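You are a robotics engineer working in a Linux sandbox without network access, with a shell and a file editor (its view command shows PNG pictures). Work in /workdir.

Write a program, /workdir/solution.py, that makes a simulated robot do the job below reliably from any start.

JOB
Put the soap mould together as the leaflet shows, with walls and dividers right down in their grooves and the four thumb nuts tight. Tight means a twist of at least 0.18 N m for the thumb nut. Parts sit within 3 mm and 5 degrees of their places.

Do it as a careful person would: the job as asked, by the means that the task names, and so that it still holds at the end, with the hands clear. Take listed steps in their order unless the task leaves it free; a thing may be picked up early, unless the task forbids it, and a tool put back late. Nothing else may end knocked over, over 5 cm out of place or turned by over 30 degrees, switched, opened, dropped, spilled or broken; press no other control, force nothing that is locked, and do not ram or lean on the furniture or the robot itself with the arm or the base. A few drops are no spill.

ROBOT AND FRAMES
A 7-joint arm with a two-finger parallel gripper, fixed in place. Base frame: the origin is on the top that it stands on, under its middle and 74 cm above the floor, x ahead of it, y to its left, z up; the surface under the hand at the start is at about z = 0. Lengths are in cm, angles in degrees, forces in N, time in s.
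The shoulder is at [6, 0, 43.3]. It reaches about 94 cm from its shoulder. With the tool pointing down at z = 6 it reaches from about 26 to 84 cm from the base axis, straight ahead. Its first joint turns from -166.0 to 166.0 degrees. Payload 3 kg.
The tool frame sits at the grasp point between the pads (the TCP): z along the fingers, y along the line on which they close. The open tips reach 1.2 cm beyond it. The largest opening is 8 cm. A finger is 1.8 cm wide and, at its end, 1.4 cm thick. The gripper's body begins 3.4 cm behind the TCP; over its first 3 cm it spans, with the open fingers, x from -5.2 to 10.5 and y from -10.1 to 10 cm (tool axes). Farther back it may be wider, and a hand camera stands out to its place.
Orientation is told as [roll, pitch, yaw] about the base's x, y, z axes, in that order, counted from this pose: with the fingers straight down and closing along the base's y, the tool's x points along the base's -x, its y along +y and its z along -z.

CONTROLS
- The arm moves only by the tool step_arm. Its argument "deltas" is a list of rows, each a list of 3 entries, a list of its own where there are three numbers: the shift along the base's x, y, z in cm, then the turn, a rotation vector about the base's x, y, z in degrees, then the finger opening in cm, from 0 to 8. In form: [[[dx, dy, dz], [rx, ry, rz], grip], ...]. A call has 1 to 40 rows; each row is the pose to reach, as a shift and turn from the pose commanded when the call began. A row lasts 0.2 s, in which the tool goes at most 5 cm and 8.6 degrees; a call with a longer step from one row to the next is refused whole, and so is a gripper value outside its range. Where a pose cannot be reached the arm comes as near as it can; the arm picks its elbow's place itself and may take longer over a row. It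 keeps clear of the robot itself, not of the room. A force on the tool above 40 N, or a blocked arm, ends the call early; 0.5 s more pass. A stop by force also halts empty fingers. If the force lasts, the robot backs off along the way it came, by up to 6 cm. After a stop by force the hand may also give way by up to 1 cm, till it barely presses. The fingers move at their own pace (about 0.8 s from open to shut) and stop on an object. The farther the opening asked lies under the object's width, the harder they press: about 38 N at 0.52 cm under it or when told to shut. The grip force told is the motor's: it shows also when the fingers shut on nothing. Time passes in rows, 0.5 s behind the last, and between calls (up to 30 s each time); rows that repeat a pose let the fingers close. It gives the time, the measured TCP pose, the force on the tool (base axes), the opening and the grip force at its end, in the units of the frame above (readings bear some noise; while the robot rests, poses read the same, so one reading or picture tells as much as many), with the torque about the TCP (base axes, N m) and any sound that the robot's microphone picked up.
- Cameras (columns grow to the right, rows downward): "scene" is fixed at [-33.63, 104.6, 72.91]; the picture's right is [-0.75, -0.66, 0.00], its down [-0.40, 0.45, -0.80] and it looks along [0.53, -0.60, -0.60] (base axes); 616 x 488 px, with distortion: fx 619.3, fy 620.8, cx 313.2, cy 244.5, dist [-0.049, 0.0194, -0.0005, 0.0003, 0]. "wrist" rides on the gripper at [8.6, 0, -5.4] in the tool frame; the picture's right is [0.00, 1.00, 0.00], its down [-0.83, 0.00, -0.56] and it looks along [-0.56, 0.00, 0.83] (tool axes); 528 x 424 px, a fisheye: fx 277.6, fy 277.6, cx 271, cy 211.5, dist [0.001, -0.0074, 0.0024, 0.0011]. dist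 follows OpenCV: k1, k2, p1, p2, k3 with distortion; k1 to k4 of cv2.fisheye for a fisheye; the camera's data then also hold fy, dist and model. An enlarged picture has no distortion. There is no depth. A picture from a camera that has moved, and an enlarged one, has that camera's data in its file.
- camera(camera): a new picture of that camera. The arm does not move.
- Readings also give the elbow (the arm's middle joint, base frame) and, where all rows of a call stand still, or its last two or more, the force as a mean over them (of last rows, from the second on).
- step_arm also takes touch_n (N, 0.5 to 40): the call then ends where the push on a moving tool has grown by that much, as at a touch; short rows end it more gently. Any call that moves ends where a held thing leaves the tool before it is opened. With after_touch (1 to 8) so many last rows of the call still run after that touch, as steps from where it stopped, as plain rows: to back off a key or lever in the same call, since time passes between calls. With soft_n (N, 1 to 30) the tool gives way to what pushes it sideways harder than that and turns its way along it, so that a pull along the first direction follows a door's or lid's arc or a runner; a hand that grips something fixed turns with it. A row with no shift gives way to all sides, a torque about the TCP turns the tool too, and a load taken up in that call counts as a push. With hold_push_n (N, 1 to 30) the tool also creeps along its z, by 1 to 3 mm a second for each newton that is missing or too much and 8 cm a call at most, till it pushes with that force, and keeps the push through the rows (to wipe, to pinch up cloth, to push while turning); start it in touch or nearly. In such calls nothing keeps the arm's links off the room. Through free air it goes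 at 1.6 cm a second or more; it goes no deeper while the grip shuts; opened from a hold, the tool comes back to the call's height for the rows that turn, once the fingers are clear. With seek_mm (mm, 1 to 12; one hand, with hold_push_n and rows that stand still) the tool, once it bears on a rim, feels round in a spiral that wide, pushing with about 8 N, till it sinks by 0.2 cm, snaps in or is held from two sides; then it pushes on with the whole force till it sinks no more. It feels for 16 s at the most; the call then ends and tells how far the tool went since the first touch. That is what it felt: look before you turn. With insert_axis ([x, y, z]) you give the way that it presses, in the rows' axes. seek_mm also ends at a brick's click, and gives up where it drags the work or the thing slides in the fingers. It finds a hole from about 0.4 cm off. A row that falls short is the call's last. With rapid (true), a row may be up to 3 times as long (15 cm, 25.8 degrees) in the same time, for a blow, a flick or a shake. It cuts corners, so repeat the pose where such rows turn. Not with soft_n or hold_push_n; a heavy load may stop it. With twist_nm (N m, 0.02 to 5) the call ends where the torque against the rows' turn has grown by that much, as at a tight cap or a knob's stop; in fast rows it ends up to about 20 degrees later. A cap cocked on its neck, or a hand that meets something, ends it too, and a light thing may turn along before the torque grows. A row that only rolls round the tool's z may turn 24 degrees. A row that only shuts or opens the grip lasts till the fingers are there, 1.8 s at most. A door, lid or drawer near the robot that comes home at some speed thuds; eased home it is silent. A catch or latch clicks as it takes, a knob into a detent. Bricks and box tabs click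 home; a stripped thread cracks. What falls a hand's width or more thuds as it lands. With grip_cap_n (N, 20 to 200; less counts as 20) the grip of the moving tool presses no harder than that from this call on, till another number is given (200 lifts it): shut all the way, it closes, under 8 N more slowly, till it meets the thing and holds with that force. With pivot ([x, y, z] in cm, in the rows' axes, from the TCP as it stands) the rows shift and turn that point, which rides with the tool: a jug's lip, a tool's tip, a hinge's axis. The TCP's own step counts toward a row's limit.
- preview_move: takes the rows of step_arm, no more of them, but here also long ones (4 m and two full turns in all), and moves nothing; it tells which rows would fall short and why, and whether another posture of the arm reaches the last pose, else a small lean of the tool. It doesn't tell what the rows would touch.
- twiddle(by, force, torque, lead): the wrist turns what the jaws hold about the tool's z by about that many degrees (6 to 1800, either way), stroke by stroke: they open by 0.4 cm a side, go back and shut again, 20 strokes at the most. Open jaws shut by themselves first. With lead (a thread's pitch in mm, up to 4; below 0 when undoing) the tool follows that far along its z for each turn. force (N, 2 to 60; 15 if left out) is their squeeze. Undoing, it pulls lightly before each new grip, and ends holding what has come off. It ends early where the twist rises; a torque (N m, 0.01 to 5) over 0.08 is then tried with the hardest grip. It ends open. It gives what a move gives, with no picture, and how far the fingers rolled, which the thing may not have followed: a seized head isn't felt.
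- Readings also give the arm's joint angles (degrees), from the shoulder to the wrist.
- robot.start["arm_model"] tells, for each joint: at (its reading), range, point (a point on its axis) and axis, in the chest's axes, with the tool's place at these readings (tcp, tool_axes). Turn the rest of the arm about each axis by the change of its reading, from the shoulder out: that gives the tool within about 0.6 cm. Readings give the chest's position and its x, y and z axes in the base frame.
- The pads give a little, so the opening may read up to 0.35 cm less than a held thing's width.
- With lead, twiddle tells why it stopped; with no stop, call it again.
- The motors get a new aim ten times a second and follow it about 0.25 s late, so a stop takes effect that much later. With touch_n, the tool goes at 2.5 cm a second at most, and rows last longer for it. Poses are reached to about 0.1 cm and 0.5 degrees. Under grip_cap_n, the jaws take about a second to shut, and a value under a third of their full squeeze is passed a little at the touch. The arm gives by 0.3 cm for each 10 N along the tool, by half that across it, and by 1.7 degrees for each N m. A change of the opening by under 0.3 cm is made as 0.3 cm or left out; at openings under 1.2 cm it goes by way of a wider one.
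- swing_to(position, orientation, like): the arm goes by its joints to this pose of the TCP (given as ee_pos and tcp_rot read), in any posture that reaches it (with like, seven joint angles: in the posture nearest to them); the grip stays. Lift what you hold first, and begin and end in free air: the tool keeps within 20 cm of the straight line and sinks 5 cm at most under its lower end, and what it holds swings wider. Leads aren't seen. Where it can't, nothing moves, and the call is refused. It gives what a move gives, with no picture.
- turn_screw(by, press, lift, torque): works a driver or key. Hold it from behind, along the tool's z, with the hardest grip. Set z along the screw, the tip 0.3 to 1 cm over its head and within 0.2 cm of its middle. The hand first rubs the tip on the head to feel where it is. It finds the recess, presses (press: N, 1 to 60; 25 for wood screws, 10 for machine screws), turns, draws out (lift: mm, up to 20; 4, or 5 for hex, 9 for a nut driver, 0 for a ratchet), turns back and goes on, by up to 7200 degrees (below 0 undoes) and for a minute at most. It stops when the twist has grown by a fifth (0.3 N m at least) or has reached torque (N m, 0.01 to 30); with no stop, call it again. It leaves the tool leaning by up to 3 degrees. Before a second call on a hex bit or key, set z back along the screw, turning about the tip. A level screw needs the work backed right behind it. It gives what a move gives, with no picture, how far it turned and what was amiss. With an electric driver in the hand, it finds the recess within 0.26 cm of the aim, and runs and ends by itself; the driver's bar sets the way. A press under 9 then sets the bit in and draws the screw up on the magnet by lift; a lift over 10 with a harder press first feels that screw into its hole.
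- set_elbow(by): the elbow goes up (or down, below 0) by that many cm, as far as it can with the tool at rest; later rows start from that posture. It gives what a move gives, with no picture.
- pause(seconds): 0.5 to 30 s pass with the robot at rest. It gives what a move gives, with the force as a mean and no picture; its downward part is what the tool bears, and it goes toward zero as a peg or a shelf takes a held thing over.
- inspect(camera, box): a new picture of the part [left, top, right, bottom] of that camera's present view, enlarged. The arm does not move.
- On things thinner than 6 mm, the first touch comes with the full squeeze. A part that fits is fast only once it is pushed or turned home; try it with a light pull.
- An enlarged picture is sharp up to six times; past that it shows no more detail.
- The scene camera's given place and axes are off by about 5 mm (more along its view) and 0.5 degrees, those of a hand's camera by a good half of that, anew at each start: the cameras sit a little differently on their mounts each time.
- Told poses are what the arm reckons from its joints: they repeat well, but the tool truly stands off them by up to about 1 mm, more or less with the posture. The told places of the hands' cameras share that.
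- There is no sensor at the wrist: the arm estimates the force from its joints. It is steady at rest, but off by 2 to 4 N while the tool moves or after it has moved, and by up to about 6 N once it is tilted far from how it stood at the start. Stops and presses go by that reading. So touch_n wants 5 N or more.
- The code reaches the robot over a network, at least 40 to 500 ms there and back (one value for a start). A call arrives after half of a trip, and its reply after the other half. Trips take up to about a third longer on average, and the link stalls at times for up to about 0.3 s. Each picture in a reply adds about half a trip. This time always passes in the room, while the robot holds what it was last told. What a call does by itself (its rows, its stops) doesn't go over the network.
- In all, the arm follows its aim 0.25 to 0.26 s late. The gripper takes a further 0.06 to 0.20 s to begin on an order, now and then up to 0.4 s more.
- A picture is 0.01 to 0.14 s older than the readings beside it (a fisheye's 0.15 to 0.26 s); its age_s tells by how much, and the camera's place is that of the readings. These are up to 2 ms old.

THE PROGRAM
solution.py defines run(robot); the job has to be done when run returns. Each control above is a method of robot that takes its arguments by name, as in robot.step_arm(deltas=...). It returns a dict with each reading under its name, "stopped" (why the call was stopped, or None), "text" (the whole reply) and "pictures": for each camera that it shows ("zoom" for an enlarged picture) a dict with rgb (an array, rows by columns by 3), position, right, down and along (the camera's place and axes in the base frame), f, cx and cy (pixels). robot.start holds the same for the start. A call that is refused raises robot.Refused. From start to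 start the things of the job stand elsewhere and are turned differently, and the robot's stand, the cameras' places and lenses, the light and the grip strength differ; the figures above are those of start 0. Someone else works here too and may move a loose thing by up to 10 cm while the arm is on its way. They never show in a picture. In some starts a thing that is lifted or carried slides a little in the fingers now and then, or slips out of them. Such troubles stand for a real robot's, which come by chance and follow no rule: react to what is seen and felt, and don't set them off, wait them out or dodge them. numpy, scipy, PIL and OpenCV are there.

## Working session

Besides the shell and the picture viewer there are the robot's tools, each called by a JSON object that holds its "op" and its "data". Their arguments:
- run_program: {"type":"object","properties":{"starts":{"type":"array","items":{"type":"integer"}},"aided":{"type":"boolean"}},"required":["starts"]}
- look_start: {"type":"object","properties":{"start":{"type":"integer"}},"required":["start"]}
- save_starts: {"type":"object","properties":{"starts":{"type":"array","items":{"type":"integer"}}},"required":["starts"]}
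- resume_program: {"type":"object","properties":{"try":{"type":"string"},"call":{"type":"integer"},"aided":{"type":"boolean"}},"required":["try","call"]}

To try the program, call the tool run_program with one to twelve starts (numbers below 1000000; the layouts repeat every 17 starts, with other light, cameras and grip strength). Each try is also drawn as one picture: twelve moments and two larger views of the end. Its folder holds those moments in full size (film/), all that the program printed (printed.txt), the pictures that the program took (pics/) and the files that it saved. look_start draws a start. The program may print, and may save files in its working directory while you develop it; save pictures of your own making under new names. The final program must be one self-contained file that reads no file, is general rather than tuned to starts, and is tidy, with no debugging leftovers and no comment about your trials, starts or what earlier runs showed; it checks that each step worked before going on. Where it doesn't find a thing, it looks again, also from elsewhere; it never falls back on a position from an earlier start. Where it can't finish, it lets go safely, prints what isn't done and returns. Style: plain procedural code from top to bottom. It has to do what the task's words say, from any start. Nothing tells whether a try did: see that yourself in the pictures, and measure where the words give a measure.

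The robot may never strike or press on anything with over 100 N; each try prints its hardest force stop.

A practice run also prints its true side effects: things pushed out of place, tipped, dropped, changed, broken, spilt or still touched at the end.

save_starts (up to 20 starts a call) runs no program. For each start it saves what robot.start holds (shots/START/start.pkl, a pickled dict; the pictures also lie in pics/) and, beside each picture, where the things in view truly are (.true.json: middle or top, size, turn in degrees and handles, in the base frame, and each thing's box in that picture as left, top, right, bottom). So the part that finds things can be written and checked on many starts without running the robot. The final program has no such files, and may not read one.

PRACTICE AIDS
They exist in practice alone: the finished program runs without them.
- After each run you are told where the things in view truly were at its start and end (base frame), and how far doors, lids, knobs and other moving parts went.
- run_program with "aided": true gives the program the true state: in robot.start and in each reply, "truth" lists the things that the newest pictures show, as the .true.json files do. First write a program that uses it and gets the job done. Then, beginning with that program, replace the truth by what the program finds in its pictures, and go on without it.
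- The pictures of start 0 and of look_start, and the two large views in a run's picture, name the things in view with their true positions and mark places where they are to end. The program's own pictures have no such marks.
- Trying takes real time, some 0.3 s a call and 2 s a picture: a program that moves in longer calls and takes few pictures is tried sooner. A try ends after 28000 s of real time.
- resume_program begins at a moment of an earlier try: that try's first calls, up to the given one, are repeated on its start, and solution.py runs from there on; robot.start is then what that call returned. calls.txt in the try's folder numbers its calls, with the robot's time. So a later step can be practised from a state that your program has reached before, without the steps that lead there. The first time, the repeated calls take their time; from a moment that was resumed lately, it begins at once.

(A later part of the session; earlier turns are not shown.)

{"op": "run_program", "data": {"starts": [18,20,21,22,23,24,25,27,30,31,32,33], "aided": true}}

```text
start 18: the program ran to its end; ended at 1472 s after 511 calls; force stops 0; side effects: none; picture: runs/020_start18/film.png
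truly, at the start (base frame, cm): side wall middle [33.5, 50.0, 3.5], turned 180.0 degrees; end wall middle [34.5, 56.0, 3.5], turned 180.0 degrees; clamp bar middle [37.1, 69.4, 1.8], turned 69.0 degrees; side wall middle [33.5, 12.0, 3.5], turned 0.0 degrees; end wall middle [34.5, 6.0, 3.5], turned 0.0 degrees; clamp bar middle [27.5, -8.2, 1.8], turned -46.0 degrees; long divider middle [34.5, 61.5, 3.4], turned 0.0 degrees; short divider middle [34.5, 0.5, 3.4], turned 0.0 degrees; thumb nut middle [13.7, 46.7, 1.2], turned -172.0 degrees; thumb nut middle [10.7, 33.6, 1.2], turned 2.0 degrees; thumb nut middle [14.0, 28.1, 1.2], turned -1.0 degrees; thumb nut middle [9.9, 22.3, 1.2], turned -178.0 degrees; soap mould leaflet middle [58.5, 31.0, 13.3], turned -90.0 degrees; mould base middle [34.5, 31.0, 5.4], turned -90.0 degrees; mould work board middle [31.5, 31.0, 1.2], turned -90.0 degrees
truly, at the end (base frame, cm): side wall middle [27.6, 31.1, 5.4], turned -90.0 degrees; end wall middle [34.5, 40.6, 5.4], turned 179.0 degrees; clamp bar middle [34.5, 42.1, 8.3], turned -90.0 degrees; side wall middle [41.2, 30.9, 5.4], turned 90.0 degrees; end wall middle [34.4, 21.4, 5.5], turned -1.0 degrees; clamp bar middle [34.3, 19.7, 8.3], turned -90.0 degrees; long divider middle [34.4, 31.0, 5.4], turned 90.0 degrees; short divider middle [34.4, 31.0, 5.4], turned -1.0 degrees; thumb nut middle [27.6, 19.8, 10.1], turned -2.0 degrees; thumb nut middle [41.2, 19.7, 10.1], turned -104.0 degrees; thumb nut middle [27.7, 42.2, 10.1], turned -73.0 degrees; thumb nut middle [41.3, 42.1, 10.1], turned -106.0 degrees; mould base middle [34.4, 31.0, 5.4], turned -90.0 degrees; mould work board middle [31.4, 31.0, 1.2], turned -90.0 degrees; soap mould leaflet middle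 [58.5, 31.0, 13.3], turned -90.0 degrees
The mould is put together.

start 20: the program ran to its end; ended at 1367 s after 566 calls; force stops 0; side effects: none; picture: runs/020_start20/film.png
truly, at the start (base frame, cm): side wall middle [33.5, 55.0, 3.5], turned -180.0 degrees; end wall middle [34.5, 61.0, 3.5], turned -180.0 degrees; clamp bar middle [31.7, 76.5, 1.7], turned -71.0 degrees; side wall middle [33.5, 17.0, 3.5], turned 0.0 degrees; end wall middle [34.5, 11.0, 3.5], turned 0.0 degrees; clamp bar middle [39.8, -1.4, 1.8], turned -91.0 degrees; long divider middle [34.5, 66.5, 3.4], turned 0.0 degrees; short divider middle [34.5, 5.5, 3.4], turned 0.0 degrees; thumb nut middle [19.0, 43.7, 2.4], turned -21.0 degrees; thumb nut middle [19.0, 39.5, 2.4], turned -90.0 degrees; thumb nut middle [18.1, 34.0, 2.4], turned 160.0 degrees; thumb nut middle [11.4, 32.2, 1.2], turned -139.0 degrees
truly, at the end (base frame, cm): side wall middle [27.6, 36.1, 5.5], turned -90.0 degrees; end wall middle [34.5, 45.7, 5.5], turned -180.0 degrees; clamp bar middle [12.4, 44.4, 0.6], turned 177.0 degrees; side wall middle [41.3, 36.1, 5.5], turned 90.0 degrees; end wall middle [34.4, 26.5, 5.5], turned 0.0 degrees; clamp bar middle [34.5, 24.9, 8.3], turned 90.0 degrees; long divider middle [34.5, 36.2, 5.4], turned 90.0 degrees; short divider middle [34.5, 36.1, 5.4], turned 0.0 degrees; thumb nut middle [19.0, 43.7, 2.4], turned -21.0 degrees; thumb nut middle [19.0, 39.5, 2.4], turned -90.0 degrees; thumb nut middle [18.1, 34.0, 2.4], turned 160.0 degrees; thumb nut middle [11.4, 32.2, 1.2], turned -139.0 degrees; mould work board middle [31.5, 36.0, 1.2], turned -90.0 degrees; mould base middle [34.5, 36.0, 5.4], turned -90.0 degrees
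Trying again: the side wall has slipped out of the fingers.
Trying again: the clamp bar has slipped out of the fingers.
Not finished: not every clamp bar is in its place.

start 21: the program ran to its end; ended at 1510 s after 572 calls; force stops 0; side effects: none; picture: runs/020_start21/film.png
truly, at the start (base frame, cm): side wall middle [33.5, 55.0, 3.5], turned -180.0 degrees; end wall middle [34.5, 61.0, 3.5], turned -180.0 degrees; clamp bar middle [32.9, 75.4, 1.8], turned -115.0 degrees; side wall middle [33.5, 17.0, 3.5], turned 0.0 degrees; end wall middle [34.5, 11.0, 3.5], turned 0.0 degrees; clamp bar middle [34.4, -5.2, 1.3], turned -90.0 degrees; long divider middle [34.5, 66.5, 3.4], turned 0.0 degrees; short divider middle [34.5, 5.5, 3.4], turned 0.0 degrees; thumb nut middle [12.7, 48.1, 1.2], turned 57.0 degrees; thumb nut middle [21.8, 42.0, 2.4], turned -63.0 degrees; thumb nut middle [12.0, 34.0, 1.2], turned -110.0 degrees; thumb nut middle [19.0, 25.5, 2.4], turned -90.0 degrees; mould work board middle [31.5, 36.0, 1.2], turned -90.0 degrees
truly, at the end (base frame, cm): side wall middle [27.7, 36.2, 5.4], turned -90.0 degrees; end wall middle [34.5, 45.8, 5.5], turned -180.0 degrees; clamp bar middle [34.5, 47.3, 8.3], turned 90.0 degrees; side wall middle [41.4, 36.2, 5.4], turned 90.0 degrees; end wall middle [34.6, 26.6, 5.5], turned 0.0 degrees; clamp bar middle [34.6, 25.0, 8.3], turned -90.0 degrees; long divider middle [34.5, 36.2, 5.4], turned 90.0 degrees; short divider middle [34.5, 36.2, 5.4], turned 0.0 degrees; thumb nut middle [41.3, 24.9, 10.1], turned -153.0 degrees; thumb nut middle [41.3, 47.3, 10.1], turned -53.0 degrees; thumb nut middle [27.7, 47.3, 10.1], turned -43.0 degrees; thumb nut middle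 [27.7, 24.9, 10.1], turned -139.0 degrees; mould base middle [34.5, 36.1, 5.4], turned -90.0 degrees; soap mould leaflet middle [58.7, 36.8, 13.3], turned -90.0 degrees; mould work board middle [31.5, 36.1, 1.2], turned -90.0 degrees
Trying again: the clamp bar is not where it was.
The mould is put together.

start 22: the program ran to its end; ended at 1567 s after 603 calls; force stops 0; side effects: none; picture: runs/020_start22/film.png
truly, at the start (base frame, cm): side wall middle [33.5, 60.0, 3.5], turned -180.0 degrees; end wall middle [34.5, 66.0, 3.5], turned -180.0 degrees; clamp bar middle [36.5, 77.5, 1.8], turned -90.0 degrees; side wall middle [33.5, 22.0, 3.5], turned 0.0 degrees; end wall middle [34.5, 16.0, 3.5], turned 0.0 degrees; clamp bar middle [36.2, -0.5, 1.4], turned -104.0 degrees; long divider middle [34.5, 71.5, 3.4], turned 0.0 degrees; short divider middle [34.5, 10.5, 3.4], turned 0.0 degrees; thumb nut middle [16.5, 53.6, 2.4], turned -174.0 degrees; thumb nut middle [21.6, 49.9, 2.4], turned 174.0 degrees; thumb nut middle [13.6, 33.0, 1.2], turned -152.0 degrees; thumb nut middle [11.8, 26.7, 1.2], turned -175.0 degrees; mould work board middle [31.5, 41.0, 1.2], turned -90.0 degrees; mould base middle [34.5, 41.0, 5.4], turned -90.0 degrees
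truly, at the end (base frame, cm): side wall middle [27.6, 40.9, 5.4], turned -90.0 degrees; end wall middle [34.3, 50.5, 5.4], turned -180.0 degrees; clamp bar middle [34.5, 52.1, 8.3], turned -90.0 degrees; side wall middle [41.3, 40.9, 5.4], turned 90.0 degrees; end wall middle [34.4, 31.3, 5.4], turned 0.0 degrees; clamp bar middle [34.5, 29.8, 8.3], turned 90.0 degrees; long divider middle [34.4, 40.9, 5.4], turned 90.0 degrees; short divider middle [34.4, 41.0, 5.4], turned 0.0 degrees; thumb nut middle [27.7, 52.2, 10.1], turned -96.0 degrees; thumb nut middle [41.3, 52.1, 10.1], turned -166.0 degrees; thumb nut middle [27.7, 29.8, 10.1], turned 27.0 degrees; thumb nut middle [41.3, 29.7, 10.1], turned 83.0 degrees; mould base middle [34.5, 41.0, 5.4], turned -90.0 degrees; mould work board middle [31.5, 41.0, 1.2], turned -90.0 degrees; soap mould leaflet middle [58.5, 41.0, 13.3], turned -90.0 degrees
Trying again: the side wall has slipped out of the fingers.
Trying again: the side wall has slipped out of the fingers.
Trying again: the side wall has slipped out of the fingers.
The mould is put together.

start 23: the program crashed; ended at 2302 s after 1342 calls; force stops 0; side effects: none; picture: runs/020_start23/film.png
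truly, at the start (base frame, cm): side wall middle [20.0, 33.5, 3.5], turned -90.0 degrees; end wall middle [14.0, 34.5, 3.5], turned -90.0 degrees; clamp bar middle [0.2, 40.2, 1.8], turned 28.0 degrees; side wall middle [58.0, 33.5, 3.5], turned 90.0 degrees; end wall middle [64.0, 34.5, 3.5], turned 90.0 degrees; clamp bar middle [82.0, 33.1, 1.5], turned -65.0 degrees; long divider middle [8.5, 34.5, 3.4], turned 90.0 degrees; short divider middle [69.5, 34.5, 3.4], turned 90.0 degrees; thumb nut middle [31.8, 10.4, 1.2], turned -114.0 degrees; thumb nut middle [34.8, 16.1, 2.4], turned -14.0 degrees; thumb nut middle [42.4, 15.2, 2.4], turned 111.0 degrees; thumb nut middle [46.9, 13.2, 1.3], turned 1.0 degrees; mould base middle [39.0, 34.5, 5.4], turned 0.0 degrees; mould work board middle [39.0, 31.5, 1.2], turned 0.0 degrees; soap mould leaflet middle [39.0, 58.5, 13.3], turned 0.0 degrees
truly, at the end (base frame, cm): side wall middle [39.1, 27.7, 5.5], turned 0.0 degrees; end wall middle [29.5, 34.5, 5.5], turned -90.0 degrees; clamp bar middle [0.2, 40.2, 1.8], turned 28.0 degrees; side wall middle [39.1, 41.3, 5.5], turned -180.0 degrees; end wall middle [48.8, 34.6, 5.5], turned 90.0 degrees; clamp bar middle [82.0, 33.1, 1.5], turned -65.0 degrees; long divider middle [39.1, 34.6, 5.4], turned 0.0 degrees; short divider middle [54.0, 20.3, 1.4], turned 0.0 degrees; thumb nut middle [31.8, 10.4, 1.2], turned -114.0 degrees; thumb nut middle [34.8, 16.1, 2.4], turned -14.0 degrees; thumb nut middle [42.4, 15.2, 2.4], turned 111.0 degrees; thumb nut middle [46.9, 13.2, 1.3], turned 1.0 degrees; mould base middle [39.0, 34.5, 5.4], turned 0.0 degrees; mould work board middle [39.0, 31.5, 1.2], turned 0.0 degrees; soap mould leaflet middle [39.0, 58.5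, 13.3], turned 0.0 degrees
Trying again: the short divider cannot be brought to its place in this hold.
Trying again: no short divider is to be found.
Trying again: no short divider is to be found.
Trying again: no short divider is to be found.
Trying again: no short divider is to be found.
Traceback (most recent call last):
  File "solution.py", line 1665, in run
    try: _run(Spy(robot))
         ~~~~^^^^^^^^^^^^
  File "solution.py", line 1615, in run
    fit_all(kind)
    ~~~~~~~^^^^^^
  File "solution.py", line 1602, in fit_all
    advance(kind)
    ~~~~~~~^^^^^^
  File "solution.py", line 1562, in advance
    part = locate(kind)
  File "solution.py", line 1022, in locate
    search([kind], [near] + sorted(SEARCH_PLACES, key=lambda place: np.linalg.norm(place - near)))
    ~~~~~~^^^^^^^^^^^^^^^^^^^^^^^^^^^^^^^^^^^^^^^^^^^^^^^^^^^^^^^^^^^^^^^^^^^^^^^^^^^^^^^^^^^^^^^^
  File "solution.py", line 868, in search
    note_parts([look()], kinds)
                ~~~~^^
  File "solution.py", line 390, in look
    S.robot.pause(seconds=0.5)
    ~~~~~~~~~~~~~^^^^^^^^^^^^^
  File "solution.py", line 1657, in call
    if S.reading['t']>CAP: raise SystemError('time cap')
                           ^^^^^^^^^^^^^^^^^^^^^^^^^^^^^
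SystemError: time cap

start 24: the program ran to its end; ended at 1842 s after 672 calls; force stops 0; side effects: none; picture: runs/020_start24/film.png
truly, at the start (base frame, cm): side wall middle [33.5, 60.0, 3.5], turned -180.0 degrees; end wall middle [34.5, 66.0, 3.5], turned -180.0 degrees; clamp bar middle [36.5, 77.5, 1.8], turned -90.0 degrees; side wall middle [33.5, 22.0, 3.5], turned 0.0 degrees; end wall middle [34.5, 16.0, 3.5], turned 0.0 degrees; clamp bar middle [37.9, 0.1, 1.5], turned -81.0 degrees; long divider middle [34.5, 71.5, 3.4], turned 0.0 degrees; short divider middle [34.5, 10.5, 3.4], turned 0.0 degrees; thumb nut middle [17.7, 55.6, 2.4], turned -10.0 degrees; thumb nut middle [9.6, 47.8, 1.2], turned -87.0 degrees; thumb nut middle [15.5, 38.1, 2.4], turned 10.0 degrees; thumb nut middle [12.7, 30.5, 1.2], turned -77.0 degrees; mould base middle [34.5, 41.0, 5.4], turned -90.0 degrees; mould work board middle [31.5, 41.0, 1.2], turned -90.0 degrees; soap mould leaflet middle [59.1, 44.3, 13.3], turned -91.0 degrees
truly, at the end (base frame, cm): side wall middle [27.6, 41.1, 5.4], turned -90.0 degrees; end wall middle [34.4, 50.6, 5.4], turned 180.0 degrees; clamp bar middle [34.3, 52.2, 8.3], turned -89.0 degrees; side wall middle [41.3, 41.0, 5.4], turned 90.0 degrees; end wall middle [34.4, 31.4, 5.5], turned 0.0 degrees; clamp bar middle [34.4, 29.8, 8.3], turned -90.0 degrees; long divider middle [34.3, 41.0, 5.4], turned 90.0 degrees; short divider middle [34.4, 41.1, 5.4], turned 0.0 degrees; thumb nut middle [27.7, 29.8, 10.1], turned 70.0 degrees; thumb nut middle [41.2, 52.3, 10.1], turned -73.0 degrees; thumb nut middle [27.6, 52.2, 10.1], turned -148.0 degrees; mould base middle [34.4, 41.0, 5.4], turned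 -90.0 degrees; soap mould leaflet middle [59.1, 44.3, 13.3], turned -91.0 degrees; mould work board middle [31.4, 41.1, 1.2], turned -90.0 degrees
The mould is put together.

start 25: the program ran to its end; ended at 1587 s after 568 calls; force stops 0; side effects: none; picture: runs/020_start25/film.png
truly, at the start (base frame, cm): side wall middle [33.5, 55.0, 3.5], turned -180.0 degrees; end wall middle [34.5, 61.0, 3.5], turned -180.0 degrees; clamp bar middle [39.0, 77.0, 1.7], turned -4.0 degrees; side wall middle [33.5, 17.0, 3.5], turned 0.0 degrees; end wall middle [34.5, 11.0, 3.5], turned 0.0 degrees; clamp bar middle [31.7, -9.8, 0.6], turned -111.0 degrees; long divider middle [34.5, 66.5, 3.4], turned 0.0 degrees; short divider middle [34.5, 5.5, 3.4], turned 0.0 degrees; thumb nut middle [21.7, 43.5, 2.4], turned -134.0 degrees; thumb nut middle [13.2, 37.3, 1.2], turned 27.0 degrees; thumb nut middle [9.0, 30.2, 1.2], turned 142.0 degrees; thumb nut middle [14.0, 25.6, 1.2], turned 157.0 degrees; mould base middle [34.5, 36.0, 5.4], turned -90.0 degrees; mould work board middle [31.5, 36.0, 1.2], turned -90.0 degrees; soap mould leaflet middle [59.0, 37.4, 13.3], turned -90.0 degrees
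truly, at the end (base frame, cm): side wall middle [27.7, 36.0, 5.4], turned -90.0 degrees; end wall middle [34.7, 45.6, 5.4], turned 180.0 degrees; clamp bar middle [34.4, 47.1, 8.3], turned -90.0 degrees; side wall middle [41.4, 36.0, 5.4], turned 90.0 degrees; end wall middle [34.6, 26.4, 5.5], turned 0.0 degrees; clamp bar middle [34.6, 24.8, 8.3], turned -90.0 degrees; long divider middle [34.7, 36.0, 5.4], turned 90.0 degrees; short divider middle [34.6, 36.0, 5.4], turned 0.0 degrees; thumb nut middle [41.3, 47.1, 10.1], turned -138.0 degrees; thumb nut middle [41.3, 24.7, 10.1], turned -166.0 degrees; thumb nut middle [27.7, 47.1, 10.1], turned 66.0 degrees; thumb nut middle [27.7, 24.7, 10.1], turned 66.0 degrees; mould base middle [34.5, 35.9, 5.4], turned -90.0 degrees; soap mould leaflet middle [59.0, 37.4, 13.3], turned -90.0 degrees; mould work board middle [31.5, 36.0, 1.2], turned -90.0 degrees
Trying again: the clamp bar is not where it was.
The mould is put together.

start 27: the program ran to its end; ended at 1525 s after 542 calls; force stops 0; side effects: none; picture: runs/020_start27/film.png
truly, at the start (base frame, cm): side wall middle [33.5, 55.0, 3.5], turned 180.0 degrees; end wall middle [34.5, 61.0, 3.5], turned 180.0 degrees; clamp bar middle [34.0, 75.3, 1.8], turned -106.0 degrees; side wall middle [33.5, 17.0, 3.5], turned 0.0 degrees; end wall middle [34.5, 11.0, 3.5], turned 0.0 degrees; clamp bar middle [33.2, -6.5, 1.5], turned -16.0 degrees; long divider middle [34.5, 66.5, 3.4], turned 0.0 degrees; short divider middle [34.5, 5.5, 3.4], turned 0.0 degrees; thumb nut middle [11.0, 44.9, 1.2], turned 6.0 degrees; thumb nut middle [15.9, 37.1, 2.4], turned -89.0 degrees; thumb nut middle [10.6, 34.3, 1.2], turned -114.0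 degrees; thumb nut middle [13.7, 28.4, 1.2], turned 89.0 degrees
truly, at the end (base frame, cm): side wall middle [27.7, 35.9, 5.4], turned -90.0 degrees; end wall middle [34.5, 45.5, 5.5], turned 180.0 degrees; clamp bar middle [34.5, 47.2, 8.3], turned 90.0 degrees; side wall middle [41.3, 35.9, 5.4], turned 90.0 degrees; end wall middle [34.5, 26.3, 5.4], turned 0.0 degrees; clamp bar middle [34.5, 24.8, 8.3], turned -90.0 degrees; long divider middle [34.5, 35.9, 5.4], turned 90.0 degrees; short divider middle [34.4, 35.9, 5.4], turned 0.0 degrees; thumb nut middle [27.7, 24.8, 10.1], turned -177.0 degrees; thumb nut middle [27.7, 47.2, 10.1], turned 172.0 degrees; thumb nut middle [41.3, 47.2, 10.1], turned -69.0 degrees; mould base middle [34.5, 36.0, 5.4], turned -90.0 degrees; mould work board middle [31.5, 36.0, 1.2], turned -90.0 degrees; soap mould leaflet middle [58.5, 36.0, 13.3], turned -90.0 degrees
solution.py:1032: UserWarning: Gimbal lock detected. Setting third angle to zero since it is not possible to uniquely determine all angles.
  trace("located", kind.name, frame, quality)
The mould is put together.

start 30: the program crashed; ended at 2306 s after 1164 calls; force stops 0; side effects: none; picture: runs/020_start30/film.png
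truly, at the start (base frame, cm): side wall middle [33.5, 55.0, 3.5], turned -180.0 degrees; end wall middle [34.5, 61.0, 3.5], turned -180.0 degrees; clamp bar middle [37.0, 76.8, 1.6], turned 109.0 degrees; side wall middle [33.5, 17.0, 3.5], turned 0.0 degrees; end wall middle [34.5, 11.0, 3.5], turned 0.0 degrees; clamp bar middle [35.2, -6.4, 1.5], turned 10.0 degrees; long divider middle [34.5, 66.5, 3.4], turned 0.0 degrees; short divider middle [34.5, 5.5, 3.4], turned 0.0 degrees; thumb nut middle [17.9, 44.0, 2.4], turned -117.0 degrees; thumb nut middle [19.0, 39.5, 2.4], turned -90.0 degrees; thumb nut middle [13.8, 33.9, 1.2], turned -38.0 degrees; thumb nut middle [15.7, 26.8, 2.4], turned -150.0 degrees; mould base middle [34.5, 36.0, 5.4], turned -90.0 degrees; mould work board middle [31.5, 36.0, 1.2], turned -90.0 degrees; soap mould leaflet middle [58.5, 36.0, 13.3], turned -90.0 degrees
truly, at the end (base frame, cm): side wall middle [27.6, 35.9, 5.5], turned -90.0 degrees; end wall middle [34.3, 45.5, 5.5], turned 180.0 degrees; clamp bar middle [37.0, 76.9, 1.6], turned 109.0 degrees; side wall middle [41.3, 35.9, 5.5], turned 90.0 degrees; end wall middle [34.4, 26.3, 5.5], turned 0.0 degrees; clamp bar middle [35.2, -6.5, 1.5], turned 10.0 degrees; long divider middle [25.3, 52.8, 1.4], turned 0.0 degrees; short divider middle [34.5, 5.5, 3.4], turned 0.0 degrees; thumb nut middle [17.9, 44.0, 2.4], turned -117.0 degrees; thumb nut middle [19.0, 39.5, 2.4], turned -90.0 degrees; thumb nut middle [13.8, 33.9, 1.2], turned -39.0 degrees; thumb nut middle [15.7, 26.8, 2.4], turned -150.0 degrees; mould work board middle [31.5, 36.0, 1.2], turned -90.0 degrees; mould base middle [34.5, 35.9, 5.4], turned -90.0 degrees
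Trying again: the long divider does not go in.
Trying again: no long divider is to be found.
Trying again: no long divider is to be found.
Traceback (most recent call last):
  File "solution.py", line 1665, in run
    try: _run(Spy(robot))
         ~~~~^^^^^^^^^^^^
  File "solution.py", line 1615, in run
    fit_all(kind)
    ~~~~~~~^^^^^^
  File "solution.py", line 1602, in fit_all
    advance(kind)
    ~~~~~~~^^^^^^
  File "solution.py", line 1562, in advance
    part = locate(kind)
  File "solution.py", line 1022, in locate
    search([kind], [near] + sorted(SEARCH_PLACES, key=lambda place: np.linalg.norm(place - near)))
    ~~~~~~^^^^^^^^^^^^^^^^^^^^^^^^^^^^^^^^^^^^^^^^^^^^^^^^^^^^^^^^^^^^^^^^^^^^^^^^^^^^^^^^^^^^^^^^
  File "solution.py", line 868, in search
    note_parts([look()], kinds)
                ~~~~^^
  File "solution.py", line 390, in look
    S.robot.pause(seconds=0.5)
    ~~~~~~~~~~~~~^^^^^^^^^^^^^
  File "solution.py", line 1657, in call
    if S.reading['t']>CAP: raise SystemError('time cap')
                           ^^^^^^^^^^^^^^^^^^^^^^^^^^^^^
SystemError: time cap

start 31: the program ran to its end; ended at 2163 s after 980 calls; force stops 0; side effects: none; picture: runs/020_start31/film.png
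truly, at the start (base frame, cm): side wall middle [33.5, 55.0, 3.5], turned -180.0 degrees; end wall middle [34.5, 61.0, 3.5], turned -180.0 degrees; clamp bar middle [34.3, 75.8, 1.8], turned -46.0 degrees; side wall middle [33.5, 17.0, 3.5], turned 0.0 degrees; end wall middle [34.5, 11.0, 3.5], turned 0.0 degrees; clamp bar middle [34.3, -3.8, 1.8], turned 44.0 degrees; long divider middle [34.5, 66.5, 3.4], turned 0.0 degrees; short divider middle [34.5, 5.5, 3.4], turned 0.0 degrees; thumb nut middle [9.4, 52.6, 1.2], turned -61.0 degrees; thumb nut middle [14.0, 39.3, 1.2], turned 145.0 degrees; thumb nut middle [13.9, 29.9, 1.2], turned -170.0 degrees; thumb nut middle [17.1, 23.2, 2.4], turned -59.0 degrees; mould base middle [34.5, 36.0, 5.4], turned -90.0 degrees; mould work board middle [31.5, 36.0, 1.2], turned -90.0 degrees
truly, at the end (base frame, cm): side wall middle [27.7, 36.1, 5.4], turned -90.0 degrees; end wall middle [34.6, 45.6, 5.5], turned 180.0 degrees; clamp bar middle [34.5, 47.3, 8.3], turned -90.0 degrees; side wall middle [41.4, 36.1, 5.4], turned 90.0 degrees; end wall middle [34.4, 26.4, 5.4], turned 0.0 degrees; clamp bar middle [34.5, 24.9, 8.3], turned -90.0 degrees; long divider middle [34.5, 36.1, 5.4], turned 89.0 degrees; short divider middle [34.4, 36.1, 5.4], turned 0.0 degrees; thumb nut middle [27.8, 47.3, 10.1], turned -162.0 degrees; thumb nut middle [41.3, 24.9, 10.1], turned -49.0 degrees; thumb nut middle [27.7, 24.9, 10.1], turned 101.0 degrees; thumb nut middle [41.4, 47.3, 10.1], turned 80.0 degrees; mould base middle [34.5, 36.1, 5.4], turned -90.0 degrees; mould work board middle [31.5, 36.1, 1.2], turned -90.0 degrees; soap mould leaflet middle [58.5, 36.0, 13.3], turned -90.0 degrees
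Trying again: the end wall does not go in.
The mould is put together.

start 32: the program crashed; ended at 2348 s after 1065 calls; force stops 0; side effects: none; picture: runs/020_start32/film.png
truly, at the start (base frame, cm): side wall middle [33.5, 60.0, 3.5], turned 180.0 degrees; end wall middle [34.5, 66.0, 3.5], turned 180.0 degrees; clamp bar middle [28.9, 78.8, 1.8], turned -119.0 degrees; side wall middle [33.5, 22.0, 3.5], turned 0.0 degrees; end wall middle [34.5, 16.0, 3.5], turned 0.0 degrees; clamp bar middle [32.7, -4.4, 1.2], turned -53.0 degrees; long divider middle [34.5, 71.5, 3.4], turned 0.0 degrees; short divider middle [34.5, 10.5, 3.4], turned 0.0 degrees; thumb nut middle [9.5, 51.3, 1.2], turned 61.0 degrees; thumb nut middle [13.6, 45.1, 1.2], turned 117.0 degrees; thumb nut middle [17.5, 37.0, 2.4], turned -98.0 degrees; thumb nut middle [19.0, 30.5, 2.4], turned -90.0 degrees; soap mould leaflet middle [58.9, 41.1, 13.3], turned -89.0 degrees; mould base middle [34.5, 41.0, 5.4], turned -90.0 degrees; mould work board middle [31.5, 41.0, 1.2], turned -90.0 degrees
truly, at the end (base frame, cm): side wall middle [27.6, 41.0, 5.5], turned -90.0 degrees; end wall middle [34.4, 50.6, 5.5], turned 180.0 degrees; clamp bar middle [34.5, 52.2, 8.3], turned 90.0 degrees; side wall middle [41.2, 40.9, 5.5], turned 90.0 degrees; end wall middle [34.3, 31.3, 5.5], turned 0.0 degrees; clamp bar middle [34.4, 29.8, 8.3], turned -90.0 degrees; long divider middle [34.3, 41.0, 5.4], turned 90.0 degrees; short divider middle [34.4, 40.9, 5.4], turned 0.0 degrees; thumb nut middle [41.2, 29.7, 10.1], turned -29.0 degrees; thumb nut middle [27.6, 29.8, 10.4], turned 60.0 degrees; thumb nut middle [17.5, 37.0, 2.4], turned -98.0 degrees; thumb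 nut middle [27.7, 52.2, 10.1], turned 83.0 degrees; mould base middle [34.5, 41.0, 5.4], turned -90.0 degrees; mould work board middle [31.5, 41.0, 1.2], turned -90.0 degrees; soap mould leaflet middle [58.9, 41.1, 13.3], turned -89.0 degrees
Trying again: the clamp bar is not where it was.
Trying again: no clamp bar is to be found.
Trying again: no clamp bar is to be found.
Traceback (most recent call last):
  File "solution.py", line 1665, in run
    try: _run(Spy(robot))
         ~~~~^^^^^^^^^^^^
  File "solution.py", line 1615, in run
    fit_all(kind)
    ~~~~~~~^^^^^^
  File "solution.py", line 1602, in fit_all
    advance(kind)
    ~~~~~~~^^^^^^
  File "solution.py", line 1576, in advance
    screw_on(part, seat if found is None else found)
    ~~~~~~~~^^^^^^^^^^^^^^^^^^^^^^^^^^^^^^^^^^^^^^^^
  File "solution.py", line 1530, in screw_on
    if twist_nut(seat, NUT.entry - 0.12, 2700) is None and stud_under(seat) is not None:
       ~~~~~~~~~^^^^^^^^^^^^^^^^^^^^^^^^^^^^^^
  File "solution.py", line 1516, in twist_nut
    S.reading = S.robot.twiddle(by=angle, lead=THREAD_LEAD, torque=torque)
                ~~~~~~~~~~~~~~~^^^^^^^^^^^^^^^^^^^^^^^^^^^^^^^^^^^^^^^^^^^
  File "solution.py", line 1657, in call
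    if S.reading['t']>CAP: raise SystemError('time cap')
                           ^^^^^^^^^^^^^^^^^^^^^^^^^^^^^
SystemError: time cap

start 33: the program ran to its end; ended at 1863 s after 779 calls; force stops 0; side effects: none; picture: runs/020_start33/film.png
truly, at the start (base frame, cm): side wall middle [33.5, 60.0, 3.5], turned 180.0 degrees; end wall middle [34.5, 66.0, 3.5], turned 180.0 degrees; clamp bar middle [27.6, 79.5, 1.8], turned -92.0 degrees; side wall middle [33.5, 22.0, 3.5], turned 0.0 degrees; end wall middle [34.5, 16.0, 3.5], turned 0.0 degrees; clamp bar middle [32.0, 1.6, 1.8], turned 60.0 degrees; long divider middle [34.5, 71.5, 3.4], turned 0.0 degrees; short divider middle [34.5, 10.5, 3.4], turned 0.0 degrees; thumb nut middle [11.6, 53.2, 1.2], turned 91.0 degrees; thumb nut middle [11.6, 47.7, 1.2], turned -104.0 degrees; thumb nut middle [9.0, 33.8, 1.2], turned 97.0 degrees; thumb nut middle [11.6, 26.8, 1.2], turned 164.0 degrees; mould work board middle [31.5, 41.0, 1.2], turned -90.0 degrees; mould base middle [34.5, 41.0, 5.4], turned -90.0 degrees
truly, at the end (base frame, cm): side wall middle [27.8, 41.0, 5.4], turned -90.0 degrees; end wall middle [34.7, 50.6, 5.4], turned 180.0 degrees; clamp bar middle [34.6, 52.1, 8.3], turned -90.0 degrees; side wall middle [41.5, 41.0, 5.4], turned 90.0 degrees; end wall middle [34.6, 31.4, 5.5], turned 0.0 degrees; clamp bar middle [34.6, 29.7, 8.3], turned -90.0 degrees; long divider middle [34.7, 41.0, 5.4], turned 90.0 degrees; short divider middle [34.7, 41.1, 5.4], turned 180.0 degrees; thumb nut middle [27.8, 29.7, 10.1], turned 7.0 degrees; thumb nut middle [41.4, 29.7, 10.1], turned 156.0 degrees; thumb nut middle [27.8, 52.1, 10.1], turned 26.0 degrees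; thumb nut middle [41.4, 52.1, 10.1], turned 66.0 degrees; mould base middle [34.6, 40.9, 5.4], turned -90.0 degrees; mould work board middle [31.6, 41.0, 1.2], turned -90.0 degrees; soap mould leaflet middle [58.7, 39.7, 13.3], turned -90.0 degrees
Trying again: the short divider cannot be brought to its place in this hold.
The mould is put together.
```

```bash
cd /workdir; grep -h "real time" runs/020_*/trace.txt | tr '\n' ';'; echo; echo ---30; grep -n "long divider" runs/020_start30/trace.txt | head -3; awk '/located long/{f=1} f' runs/020_start30/trace.txt | head -48 | cut -c1-120
```

```text
1472 #108 real time 2760 cpu 85;1367 #123 real time 2422 cpu 551;1510 #128 real time 2897 cpu 118;1567 #129 real time 3104 cpu 88;2302 #369 real time 3482 cpu 308;1842 #157 real time 3369 cpu 116;1587 #121 real time 2994 cpu 93;1525 #114 real time 2961 cpu 94;2305 #327 real time 3898 cpu 308;2163 #207 real time 4231 cpu 160;2347 #299 real time 3846 cpu 220;1862 #168 real time 3716 cpu 128;
---30
7:46 #8 stock long divider [34.64 66.56  5.43][ 0.  -0.   0.1]
56:342 #40 located long divider [34.61 66.48  5.59][0.  0.  0.1] 0.99
143:919 #105 PRINT Trying again: the long divider does not go in.
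342 #40 located long divider [34.61 66.48  5.59][0.  0.  0.1] 0.99
342 #40 plan ('[-1.   0.  -1.6][180.   0. 180.]', True)
348 #41 confirm [ 0.01 -0.04  0.  ][ 0.2 -0.  -0. ] 1.00
355 #42 gripped [ 0.01 -0.09 -0.  ][0. 0. 0.] 0.95 0.36
362 #43 held [-0.    0.01  0.24][-0. -0. -0.] 0.93 False
372 #44 held [ 0.06 -0.06 -0.63][-0.   0.6  0. ] 1.00 True
380 #45 held [ 0.01 -0.02 -0.13][-0.  -0.1  0. ] 1.08 False
388 #46 held [-0.01 -0.03  0.08][-0.  -1.3  0. ] 1.06 False
388 #46 tap 0 [-0.4 -0.4]
395 #47 held [ 0.   -0.02 -0.12][-0.   0.1  0. ] 1.08 False
403 #48 held [ 0.01 -0.02 -0.14][-0.  0.  0.] 1.06 False
410 #49 held [-0.   -0.03  0.03][-0. -1.  0.] 1.08 False
410 #49 tap 1 [-0.4 -0.4]
421 #50 held [ 0.01 -0.02 -0.15][-0.   0.2  0. ] 1.06 False
429 #51 held [-0.01 -0.04 -0.05][-0.  -0.2  0. ] 1.05 False
429 #51 tap 2 [-0.4 -0.4]
439 #52 held [ 0.01 -0.02 -0.14][-0.   0.1  0. ] 1.08 False
446 #53 held [-0.02 -0.04  0.14][-0.  -1.3  0. ] 0.99 False
446 #53 tap 3 [-0.4 -0.4]
457 #54 held [ 0.01 -0.03 -0.14][-0.   0.1  0. ] 1.08 False
462 #55 held [0.34 0.03 0.38][ 0.  10.9 -0. ] 0.92 True
462 #55 tap 4 [4.36 0.75]
487 #57 gripped [-0.02 -0.1   0.01][0. 0. 0.] 0.92 0.36
500 #58 held [-0.15 -0.05 -0.38][-0.   0.1  0. ] 0.95 True
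508 #59 held [-0.13 -0.04 -0.34][-0.  -0.5  0. ] 0.98 True
508 #59 tap 5 [3.38 3.55]
514 #60 held [0.13 0.   0.17][-0.  -1.5  0. ] 1.08 False
522 #61 held [-0.11 -0.   -0.11][-0.   1.1  0. ] 1.00 False
527 #62 held [-0.1   0.01 -0.2 ][-0.  -8.9 -0. ] 0.92 True
527 #62 tap 6 [0.08 3.09]
552 #64 gripped [ 0.01 -0.11  0.01][0. 0. 0.] 0.97 0.36
564 #65 held [-0.02 -0.04 -0.05][-0. -4.  0.] 1.01 True
572 #66 held [-0.03 -0.03 -0.86][ 0.   4.9 -0. ] 1.00 True
572 #66 tap 7 [3.74 2.15]
581 #67 held [-0.01  0.    0.1 ][-0.  -0.9  0. ] 1.08 False
589 #68 held [-0.01 -0.02  0.07][-0.   0.1 -0. ] 1.08 False
589 #68 tap 8 [-0.4 -0.4]
599 #69 held [-0.   -0.    0.04][-0.   0.1 -0. ] 1.07 False
607 #70 held [-0.02 -0.03  0.07][-0.  0. -0.] 1.08 False
607 #70 tap 9 [-0.4 -0.4]
617 #71 held [-0.01 -0.01  0.05][-0.  -0.2  0. ] 1.08 False
624 #72 held [-0.   -0.02  0.08][-0.   0.2 -0. ] 1.07 False
624 #72 tap 10 [-0.4 -0.4]
635 #73 held [ 0.01 -0.01  0.07][-0.   0.2 -0. ] 1.08 False
642 #74 held [ 0.   -0.03  0.1 ][-0.   0.2  0. ] 1.08 False
642 #74 tap 11 [-0.4 -0.4]
652 #75 held [ 0.01 -0.01  0.07][-0. -0.  0.] 1.08 False
659 #76 held [-0.   -0.03  0.09][-0.   0.2 -0. ] 1.08 False
```

```bash
cd /workdir; echo ---31;  awk '/located end/{f=1} f' runs/020_start31/trace.txt | head -44 | cut -c1-120; echo ---23; awk '/located short/{f=1} f' runs/020_start23/trace.txt | head -14 | cut -c1-140; echo ---33;  awk '/located short/{f=1} f' runs/020_start33/trace.txt | head -24 | cut -c1-140
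```

```text
---31
186 #28 located end wall [34.52 10.98  5.69][-0.  0.  0.] 0.91
186 #28 plan ('[ 0.  -0.  -1.6][-180.    0. -180.]', True)
191 #29 confirm [-0.01 -0.03 -0.01][ 0.   0.2 -0.1] 0.86
197 #30 gripped [-0.02 -0.05 -0.  ][-0. -0.  0.] 0.65 1.18
202 #31 held [-0.02  0.    0.04][-0.  -0.3  0. ] 0.73 False
209 #32 held [ 0.02 -0.01  0.  ][ 0.  -0.7 -0. ] 0.75 False
216 #33 held [ 0.14 -0.   -0.02][-0.   2.1 -0. ] 0.69 False
222 #33 tap 0 [-0.04 -0.  ]
227 #34 seated? [-0.01 -0.04 -0.18][-0.   0.3 -0.1] 1.00
231 #35 located end wall [33.94 60.96  5.7 ][-0.   0.   0.1] 0.72
231 #35 plan ('[ 0.  -0.  -1.6][180.   0. 180.]', True)
236 #36 confirm [-0.04 -0.01 -0.01][-0. -0. -0.] 0.50
242 #37 gripped [ 0.   -0.06 -0.01][-0. -0.  0.] 0.55 1.18
247 #38 held [-0.08  0.   -0.02][ 0.  -0.5 -0. ] 0.53 False
257 #39 held [ 0.06  0.   -0.01][ 0.  -0.3 -0. ] 0.55 False
264 #40 held [ 0.35  0.   -0.15][ 0.  -2.6 -0. ] 0.67 True
264 #40 tap 0 [3.36 3.93]
269 #41 held [-0.02 -0.   -0.16][-0.   1.6 -0. ] 0.74 False
276 #42 held [ 0.    0.   -0.08][-0.  -0.2  0. ] 0.69 False
280 #43 held [-0.17 -0.01  0.04][ -0.  -16.8   0. ] 0.79 True
280 #43 tap 1 [-0.03  3.66]
302 #45 gripped [-0.01 -0.06 -0.01][-0. -0.  0.] 0.59 1.18
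312 #46 held [ 0.22  0.   -1.29][ 0.  13.5  0. ] 0.70 True
334 #48 gripped [-0.   -0.06 -0.  ][-0.  0.  0.] 0.56 1.18
344 #49 held [-0.02 -0.   -0.02][-0.   0.2 -0. ] 0.57 False
351 #50 held [ 0.11 -0.    0.01][ 0.  -3.9 -0. ] 0.66 True
351 #50 tap 2 [3.38 4.24]
359 #51 held [-0.01  0.   -0.01][ 0.  -2.4 -0. ] 0.65 False
359 #51 tap 3 [4.2  4.28]
366 #52 held [ 0.08  0.   -0.15][ 0.  -1.8 -0. ] 0.68 False
366 #52 tap 4 [4.   4.03]
374 #53 held [ 0.12  0.   -0.05][ 0.  -3.4 -0. ] 0.69 True
374 #53 tap 5 [3.38 4.12]
394 #55 gripped [-0.   -0.06  0.  ][-0.  0.  0.] 0.55 1.18
404 #56 held [-0.23 -0.   -0.04][-0.   0.3  0. ] 0.59 False
410 #57 held [ 0.03 -0.    0.01][ 0.  -3.2 -0. ] 0.63 True
410 #57 tap 6 [3.9  4.68]
418 #58 held [ 0.11  0.   -0.11][-0. -1.  0.] 0.63 False
418 #58 tap 7 [4.28 4.31]
425 #59 held [ 0.15  0.   -0.01][-0.  -3.4  0. ] 0.65 True
425 #59 tap 8 [3.81 4.5 ]
445 #61 gripped [ 0.02 -0.06  0.  ][ 0. -0.  0.] 0.53 1.18
455 #62 held [-0.1   0.   -0.01][-0.  -0.4  0. ] 0.57 False
461 #63 held [ 0.18  0.   -0.15][-0.  -2.1  0. ] 0.65 False
---23
361 #47 located short divider [69.59 34.56  5.6 ][-0.  0. 90.] 0.97
361 #47 plan ('[ 1.7  0.  -1.6][180.   0. 180.]', True)
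367 #48 confirm [ 0.06  0.07 -0.02][-0.1  0.2 -0. ] 1.00
373 #49 gripped [-0. -0.  0.][-0.  0.  0.] 1.00 0.34
380 #50 held [-0.16  0.01 -2.97][ -0.  -17.5   0. ] 0.77 True
399 #52 gripped [-0.   -0.01  0.  ][-0.  0.  0.] 0.99 0.34
404 #52 PRINT Trying again: the short divider cannot be brought to its place in this hold.
413 #52 laid [54.24 18.01  5.6 ][ 0.3 -0.1 -0.3]
421 #53 located short divider [54.25 18.24  5.6 ][ 0.   0.  -0.3] 0.48
433 #56 located short divider [41.38 35.31  7.6 ][-0.  -0.  -1.2] 0.40
503 #67 refused [36.81 24.83 22.57][ 179.9   -0.1 -127.3] [-8.1  27.17 20.57][-180.     0.  -134.4] [117.  -9.  -0. 173.   0.  16.  72.] [34
506 #67 refused [15.89 30.76 23.57][-179.8    0.  -130.7] [-8.1  27.17 20.57][-180.     0.  -134.4] [117.  -9.  -0. 173.   0.  16.  72.] [70
508 #67 refused [ 3.68 31.95 24.07][-180.     0.1 -132.5] [-8.1  27.17 20.57][-180.     0.  -134.4] [117.  -9.  -0. 173.   0.  16.  72.] [92
572 #78 refused [36.19 25.28 22.57][ 179.9   -0.  -132.6] [-8.06 27.13 20.57][ 180.     0.  -132.5] [117.  -9.  -0. 173.   0.  16.  70.] [37
---33
439 #59 located short divider [34.47 10.67  5.31][ 0.  -0.   0.2] 0.00
510 #74 located short divider [34.54 10.52  5.59][ -0.   0. 180.] 1.00
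510 #74 plan ('[ 1.7  0.  -1.6][180.   0. 180.]', True)
516 #75 confirm [ 0.05 -0.   -0.02][ 0.   0.2 -0. ] 1.00
521 #76 gripped [-0.04  0.   -0.  ][ 0.  0. -0.] 1.00 0.38
528 #77 held [ 0. -0.  0.][ 0.   0.3 -0. ] 1.07 False
538 #78 held [-0.   -0.01  0.08][ 0.   0.2 -0. ] 1.05 False
544 #79 held [-0.29 -0.01  0.2 ][ 0.  -2.7 -0. ] 1.00 True
544 #79 tap 0 [3.7  4.29]
549 #80 held [ 0.21 -0.01 -0.02][-0.   1.9  0. ] 1.04 False
556 #81 held [ 0.04 -0.   -0.01][-0.   2.1  0. ] 1.04 False
562 #82 held [-0.02  0.   -0.09][ 0.  -0.5 -0. ] 0.89 False
562 #82 tap 1 [0.25 0.32]
568 #83 held [-0.15 -0.   -0.02][ 0.  -1.9 -0. ] 1.00 False
568 #83 tap 2 [4.89 4.81]
574 #84 held [-0.14 -0.   -0.18][-0.   1.6 -0. ] 1.08 False
574 #84 tap 3 [4.77 4.78]
581 #85 held [-0.04  0.   -0.13][-0.  -0.3 -0. ] 1.08 False
587 #86 held [-0.02  0.   -0.11][ 0.  -0.5 -0. ] 0.92 False
587 #86 tap 4 [0.28 0.29]
594 #87 held [-0.05 -0.   -0.08][ 0.  -1.7 -0. ] 1.00 False
594 #87 tap 5 [4.72 4.73]
598 #88 held [ 0.2  -0.   -0.33][-0.   3.9 -0. ] 1.04 True
605 #89 held [-0.01 -0.    0.05][-0.   0.9  0. ] 1.04 False
```

```bash
cd /workdir; for s in 20 22; do echo "--- $s"; grep -B4 -A3 "slipped" runs/020_start$s/trace.txt | cut -c1-190; done; echo; grep -h "held.*True" runs/020_start{18,20,21,22,24,25,27,32}/trace.txt | cut -c1-80 | wc -l
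```

```text
--- 20
156 #25 gripped [ 0.    0.08 -0.01][0. 0. 0.] 0.83 1.99
162 #26 held [-0. -0. -0.][-0.  0.  0.] 0.83 False
169 #27 held [ 0.   -0.01  0.01][-0.   0.3 -0. ] 0.84 False
172 #27 STOP step_arm stopped in row 7: the held thing left the tool; the commanded pose is now the measured one [27.64, 35.12, 12.16]
174 #27 PRINT Trying again: the side wall has slipped out of the fingers.
178 #28 seated? [ 0.08  0.03 -0.04][-0.   0.2 -0.1] 0.93
181 #29 located end wall [34.57 11.06  5.69][-0.  0.  0.] 0.89
181 #29 plan ('[ 0.   0.  -1.6][180.   0. 180.]', True)
--
496 #73 plan ('[0.  0.  0.2][180.   0. 180.]', True)
508 #74 confirm [ 0.1  -0.07 -0.02][0.  0.1 0. ] 0.91
513 #75 gripped [-0.03 -0.03  0.02][-0.  0. -0.] 0.94 3.36
517 #75 STOP step_arm stopped in row 4: the held thing left the tool; the commanded pose is now the measured one [10.54, 49.15, 11.05]
518 #75 PRINT Trying again: the clamp bar has slipped out of the fingers.
525 #77 located clamp bar [12.21 49.31  1.14][  5.4  -0.5 -88.8] 0.49
580 #90 located clamp bar [12.74 49.26  1.23][ 0.7  0.5 87.4] 0.81
580 #90 plan None
--- 22
62 #9 plan ('[-1.   0.  -1.6][180.   0. 180.]', True)
67 #10 confirm [ 0.02 -0.02  0.02][ 0.   0.1 -0.1] 0.95
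72 #11 gripped [-0.   -0.01 -0.01][ 0. -0. -0.] 0.76 1.98
76 #11 STOP step_arm stopped in row 3: the held thing left the tool; the commanded pose is now the measured one [32.39, 21.96, 12.4]
77 #11 PRINT Trying again: the side wall has slipped out of the fingers.
80 #12 located side wall [33.29 21.96  5.69][-0.   0.   0.1] 1.00
80 #12 plan ('[-1.  -0.  -1.6][180.   0. 180.]', True)
85 #13 confirm [ 0.02 -0.02  0.01][0. 0. 0.] 0.94
91 #14 gripped [ 0.03 -0.06  0.01][ 0. -0. -0.] 0.76 1.98
96 #15 held [0.   0.   0.02][-0.  -0.2  0. ] 0.87 False
102 #15 STOP step_arm stopped in row 2: the held thing left the tool; the commanded pose is now the measured one [41.18, 39.94, 14.55]
103 #15 PRINT Trying again: the side wall has slipped out of the fingers.
107 #16 seated? [-0.03 -0.06 -0.03][-0.  -0.3  0.2] 0.91
111 #17 located side wall [33.42 59.96  5.7 ][  -0.    -0.  -179.9] 1.00
111 #17 plan ('[ 1.   0.  -1.6][180.   0.  -0.]', True)
116 #18 confirm [-0.02  0.05 -0.  ][ 0.  -0.1 -0.1] 0.94
122 #19 gripped [-0.    0.06 -0.01][ 0.  0. -0.] 0.75 1.98
124 #19 STOP step_arm stopped in row 3: the held thing left the tool; the commanded pose is now the measured one [32.41, 59.96, 8.1]
126 #19 PRINT Trying again: the side wall has slipped out of the fingers.
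130 #20 located side wall [33.19 59.96  5.7 ][  -0.    -0.  -179.7] 0.99
130 #20 plan ('[ 1.   0.  -1.6][180.   0.  -0.]', True)
135 #21 confirm [-0.04  0.   -0.  ][ 0.  -0.1 -0. ] 0.92

4
```

```bash
cd /workdir; echo --- 20; awk '/clamp bar has slipped/{f=1} f' runs/020_start20/trace.txt | head -12 | cut -c1-150; echo --- 32; awk '/located clamp/{f=1} f' runs/020_start32/trace.txt | grep -v refused| head -40 | cut -c1-130; for s in 21 25; do echo --- $s; grep -B3 -A3 "not where" runs/020_start$s/trace.txt | cut -c1-130; done
```

```text
--- 20
518 #75 PRINT Trying again: the clamp bar has slipped out of the fingers.
525 #77 located clamp bar [12.21 49.31  1.14][  5.4  -0.5 -88.8] 0.49
580 #90 located clamp bar [12.74 49.26  1.23][ 0.7  0.5 87.4] 0.81
580 #90 plan None
618 #92 located clamp bar [39.87 -1.34  2.32][ -0.3  -0.1 178.4] 0.68
618 #92 plan ('[0.  0.  0.2][-180.    0. -180.]', True)
630 #93 confirm [ 0.09 -0.06  0.  ][ 0.  -0.2  0.1] 0.89
635 #94 gripped [ 0.03 -0.03 -0.01][-0. -0. -0.] 0.94 3.36
641 #95 held [-0.01 -0.    0.  ][-0.   0.2 -0. ] 1.02 False
650 #96 held [-0.   -0.   -0.05][-0.   0.6 -0. ] 1.00 False
656 #97 held [-0.   -0.   -0.05][-0.   0.9 -0. ] 0.98 False
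661 #97 tap 0 [-0.08 -0.04]
--- 32
682 #91 located clamp bar [32.68 -4.51  1.83][ 4.4 -3.3 37.1] 0.69
682 #91 plan ('[-0.    0.    0.12][180.   0. 180.]', True)
691 #92 confirm [-0.03  0.02  0.01][ 0.  -0.1  0.2] 0.15
691 #92 PRINT Trying again: the clamp bar is not where it was.
707 #94 located clamp bar [29.12 79.25  2.35][ 23.4  -1.4 151.6] 0.70
707 #94 plan None
724 #96 located clamp bar [32.82 -2.83  1.95][ 5.8 -3.8 32.9] 0.21
741 #98 located clamp bar [28.85 78.78  2.33][  0.5  -0.1 151.1] 0.69
741 #98 plan ('[0.   0.   0.56][180. -38. -28.]', False)
756 #99 confirm [ 0.    0.06 -0.04][-0.  -0.  -0.1] 0.79
764 #100 gripped [-0.01 -0.04 -0.01][ 0.  0. -0.] 0.33 3.34
783 #100 laid [17.91 57.94  2.31][ -0.2  -0.1 -90. ]
798 #102 located clamp bar [17.85 57.    2.36][ -1.  -0. -91.] 0.76
798 #102 plan ('[0.  0.  0.2][180.   0. 180.]', True)
812 #103 confirm [ 0.04 -0.03 -0.02][ 0.1 -0.1  0. ] 0.93
819 #104 gripped [-0.   -0.03 -0.01][0. 0. 0.] 0.90 3.32
826 #105 held [-0.   -0.   -0.01][ 0.  -0.1  0. ] 1.03 False
838 #106 held [-0.04 -0.   -0.06][0.  0.4 0. ] 0.91 False
847 #107 held [-0.06 -0.   -0.05][0.  0.3 0. ] 0.88 False
853 #108 held [-0.1   0.   -0.05][0.  0.3 0. ] 0.90 False
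853 #108 tap 0 [-0.4 -0.4]
859 #109 held [ 0.01 -0.   -0.06][0.  0.4 0. ] 0.92 False
867 #110 held [-0.03 -0.   -0.05][0.  0.3 0. ] 0.83 False
873 #111 held [-0.1   0.   -0.05][0.  0.4 0. ] 0.85 False
873 #111 tap 1 [-0.4 -0.4]
883 #112 held [ 0.01  0.   -0.03][0.  0.3 0. ] 0.88 False
889 #113 held [ 0.   -0.   -0.06][0.  0.5 0. ] 0.93 False
889 #113 tap 2 [-0.4 -0.4]
898 #114 held [-0.07 -0.01 -0.06][0.  0.4 0. ] 0.85 False
904 #114 tap 3 [-0.05 -0.  ]
911 #115 seated? [ 0.02  0.04 -0.12][-0.   0.1 -0.1] 0.90
969 #125 located clamp bar [24.44 -4.39  2.2 ][ 0.  0. 32.] 0.00
1047 #139 located clamp bar [24.57 -6.48  2.2 ][ 0.  0. 32.] 0.00
1122 #153 located clamp bar [24.45 -6.41  2.2 ][ 0.  0. 32.] 0.00
1197 #167 located clamp bar [24.42 -6.59  2.2 ][ 0.  0. 32.] 0.00
1259 #180 PRINT Trying again: no clamp bar is to be found.
1312 #190 located clamp bar [24.85 -3.44  2.2 ][ 0.  0. 32.] 0.00
1386 #204 located clamp bar [24.57 -6.25  2.2 ][ 0.  0. 32.] 0.00
1457 #218 located clamp bar [24.39 -6.52  2.2 ][ 0.  0. 32.] 0.00
1533 #232 located clamp bar [24.3  -6.45  2.2 ][ 0.  0. 32.] 0.00
--- 21
489 #72 located clamp bar [34.48 -5.45  1.82][26.2  0.5  0.1] 0.79
489 #72 plan ('[-0.    0.    0.31][-166.    0. -180.]', False)
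518 #73 confirm [ 0.07 -0.1   0.01][-0.  -0.2 -0.1] 0.05
518 #73 PRINT Trying again: the clamp bar is not where it was.
529 #75 located clamp bar [34.88 -5.62  1.24][-0.8  0.3  0.2] 0.35
540 #78 located clamp bar [ 27.63 -12.27   1.17][-1.1 -0.   1.5] 0.92
540 #78 plan ('[ 0.   -0.    0.38][180.  12.  -0.]', True)
--- 25
380 #52 located clamp bar [31.79 -9.79  1.18][  0.6   0.2 159.3] 0.84
380 #52 plan ('[-0.   0.   0.2][-180.    0. -180.]', True)
388 #53 confirm [ 0.02 -0.02  0.  ][-0.  -0.  -0.1] 0.01
388 #53 PRINT Trying again: the clamp bar is not where it was.
403 #55 located clamp bar [39.01 77.11  2.23][-0.4  7.5 85.8] 0.75
403 #55 plan ('[-2.25  0.    0.26][-180.   25. -180.]', False)
411 #56 confirm [ 0.1   0.01 -0.  ][-0.  -0.2 -0. ] 0.84
```

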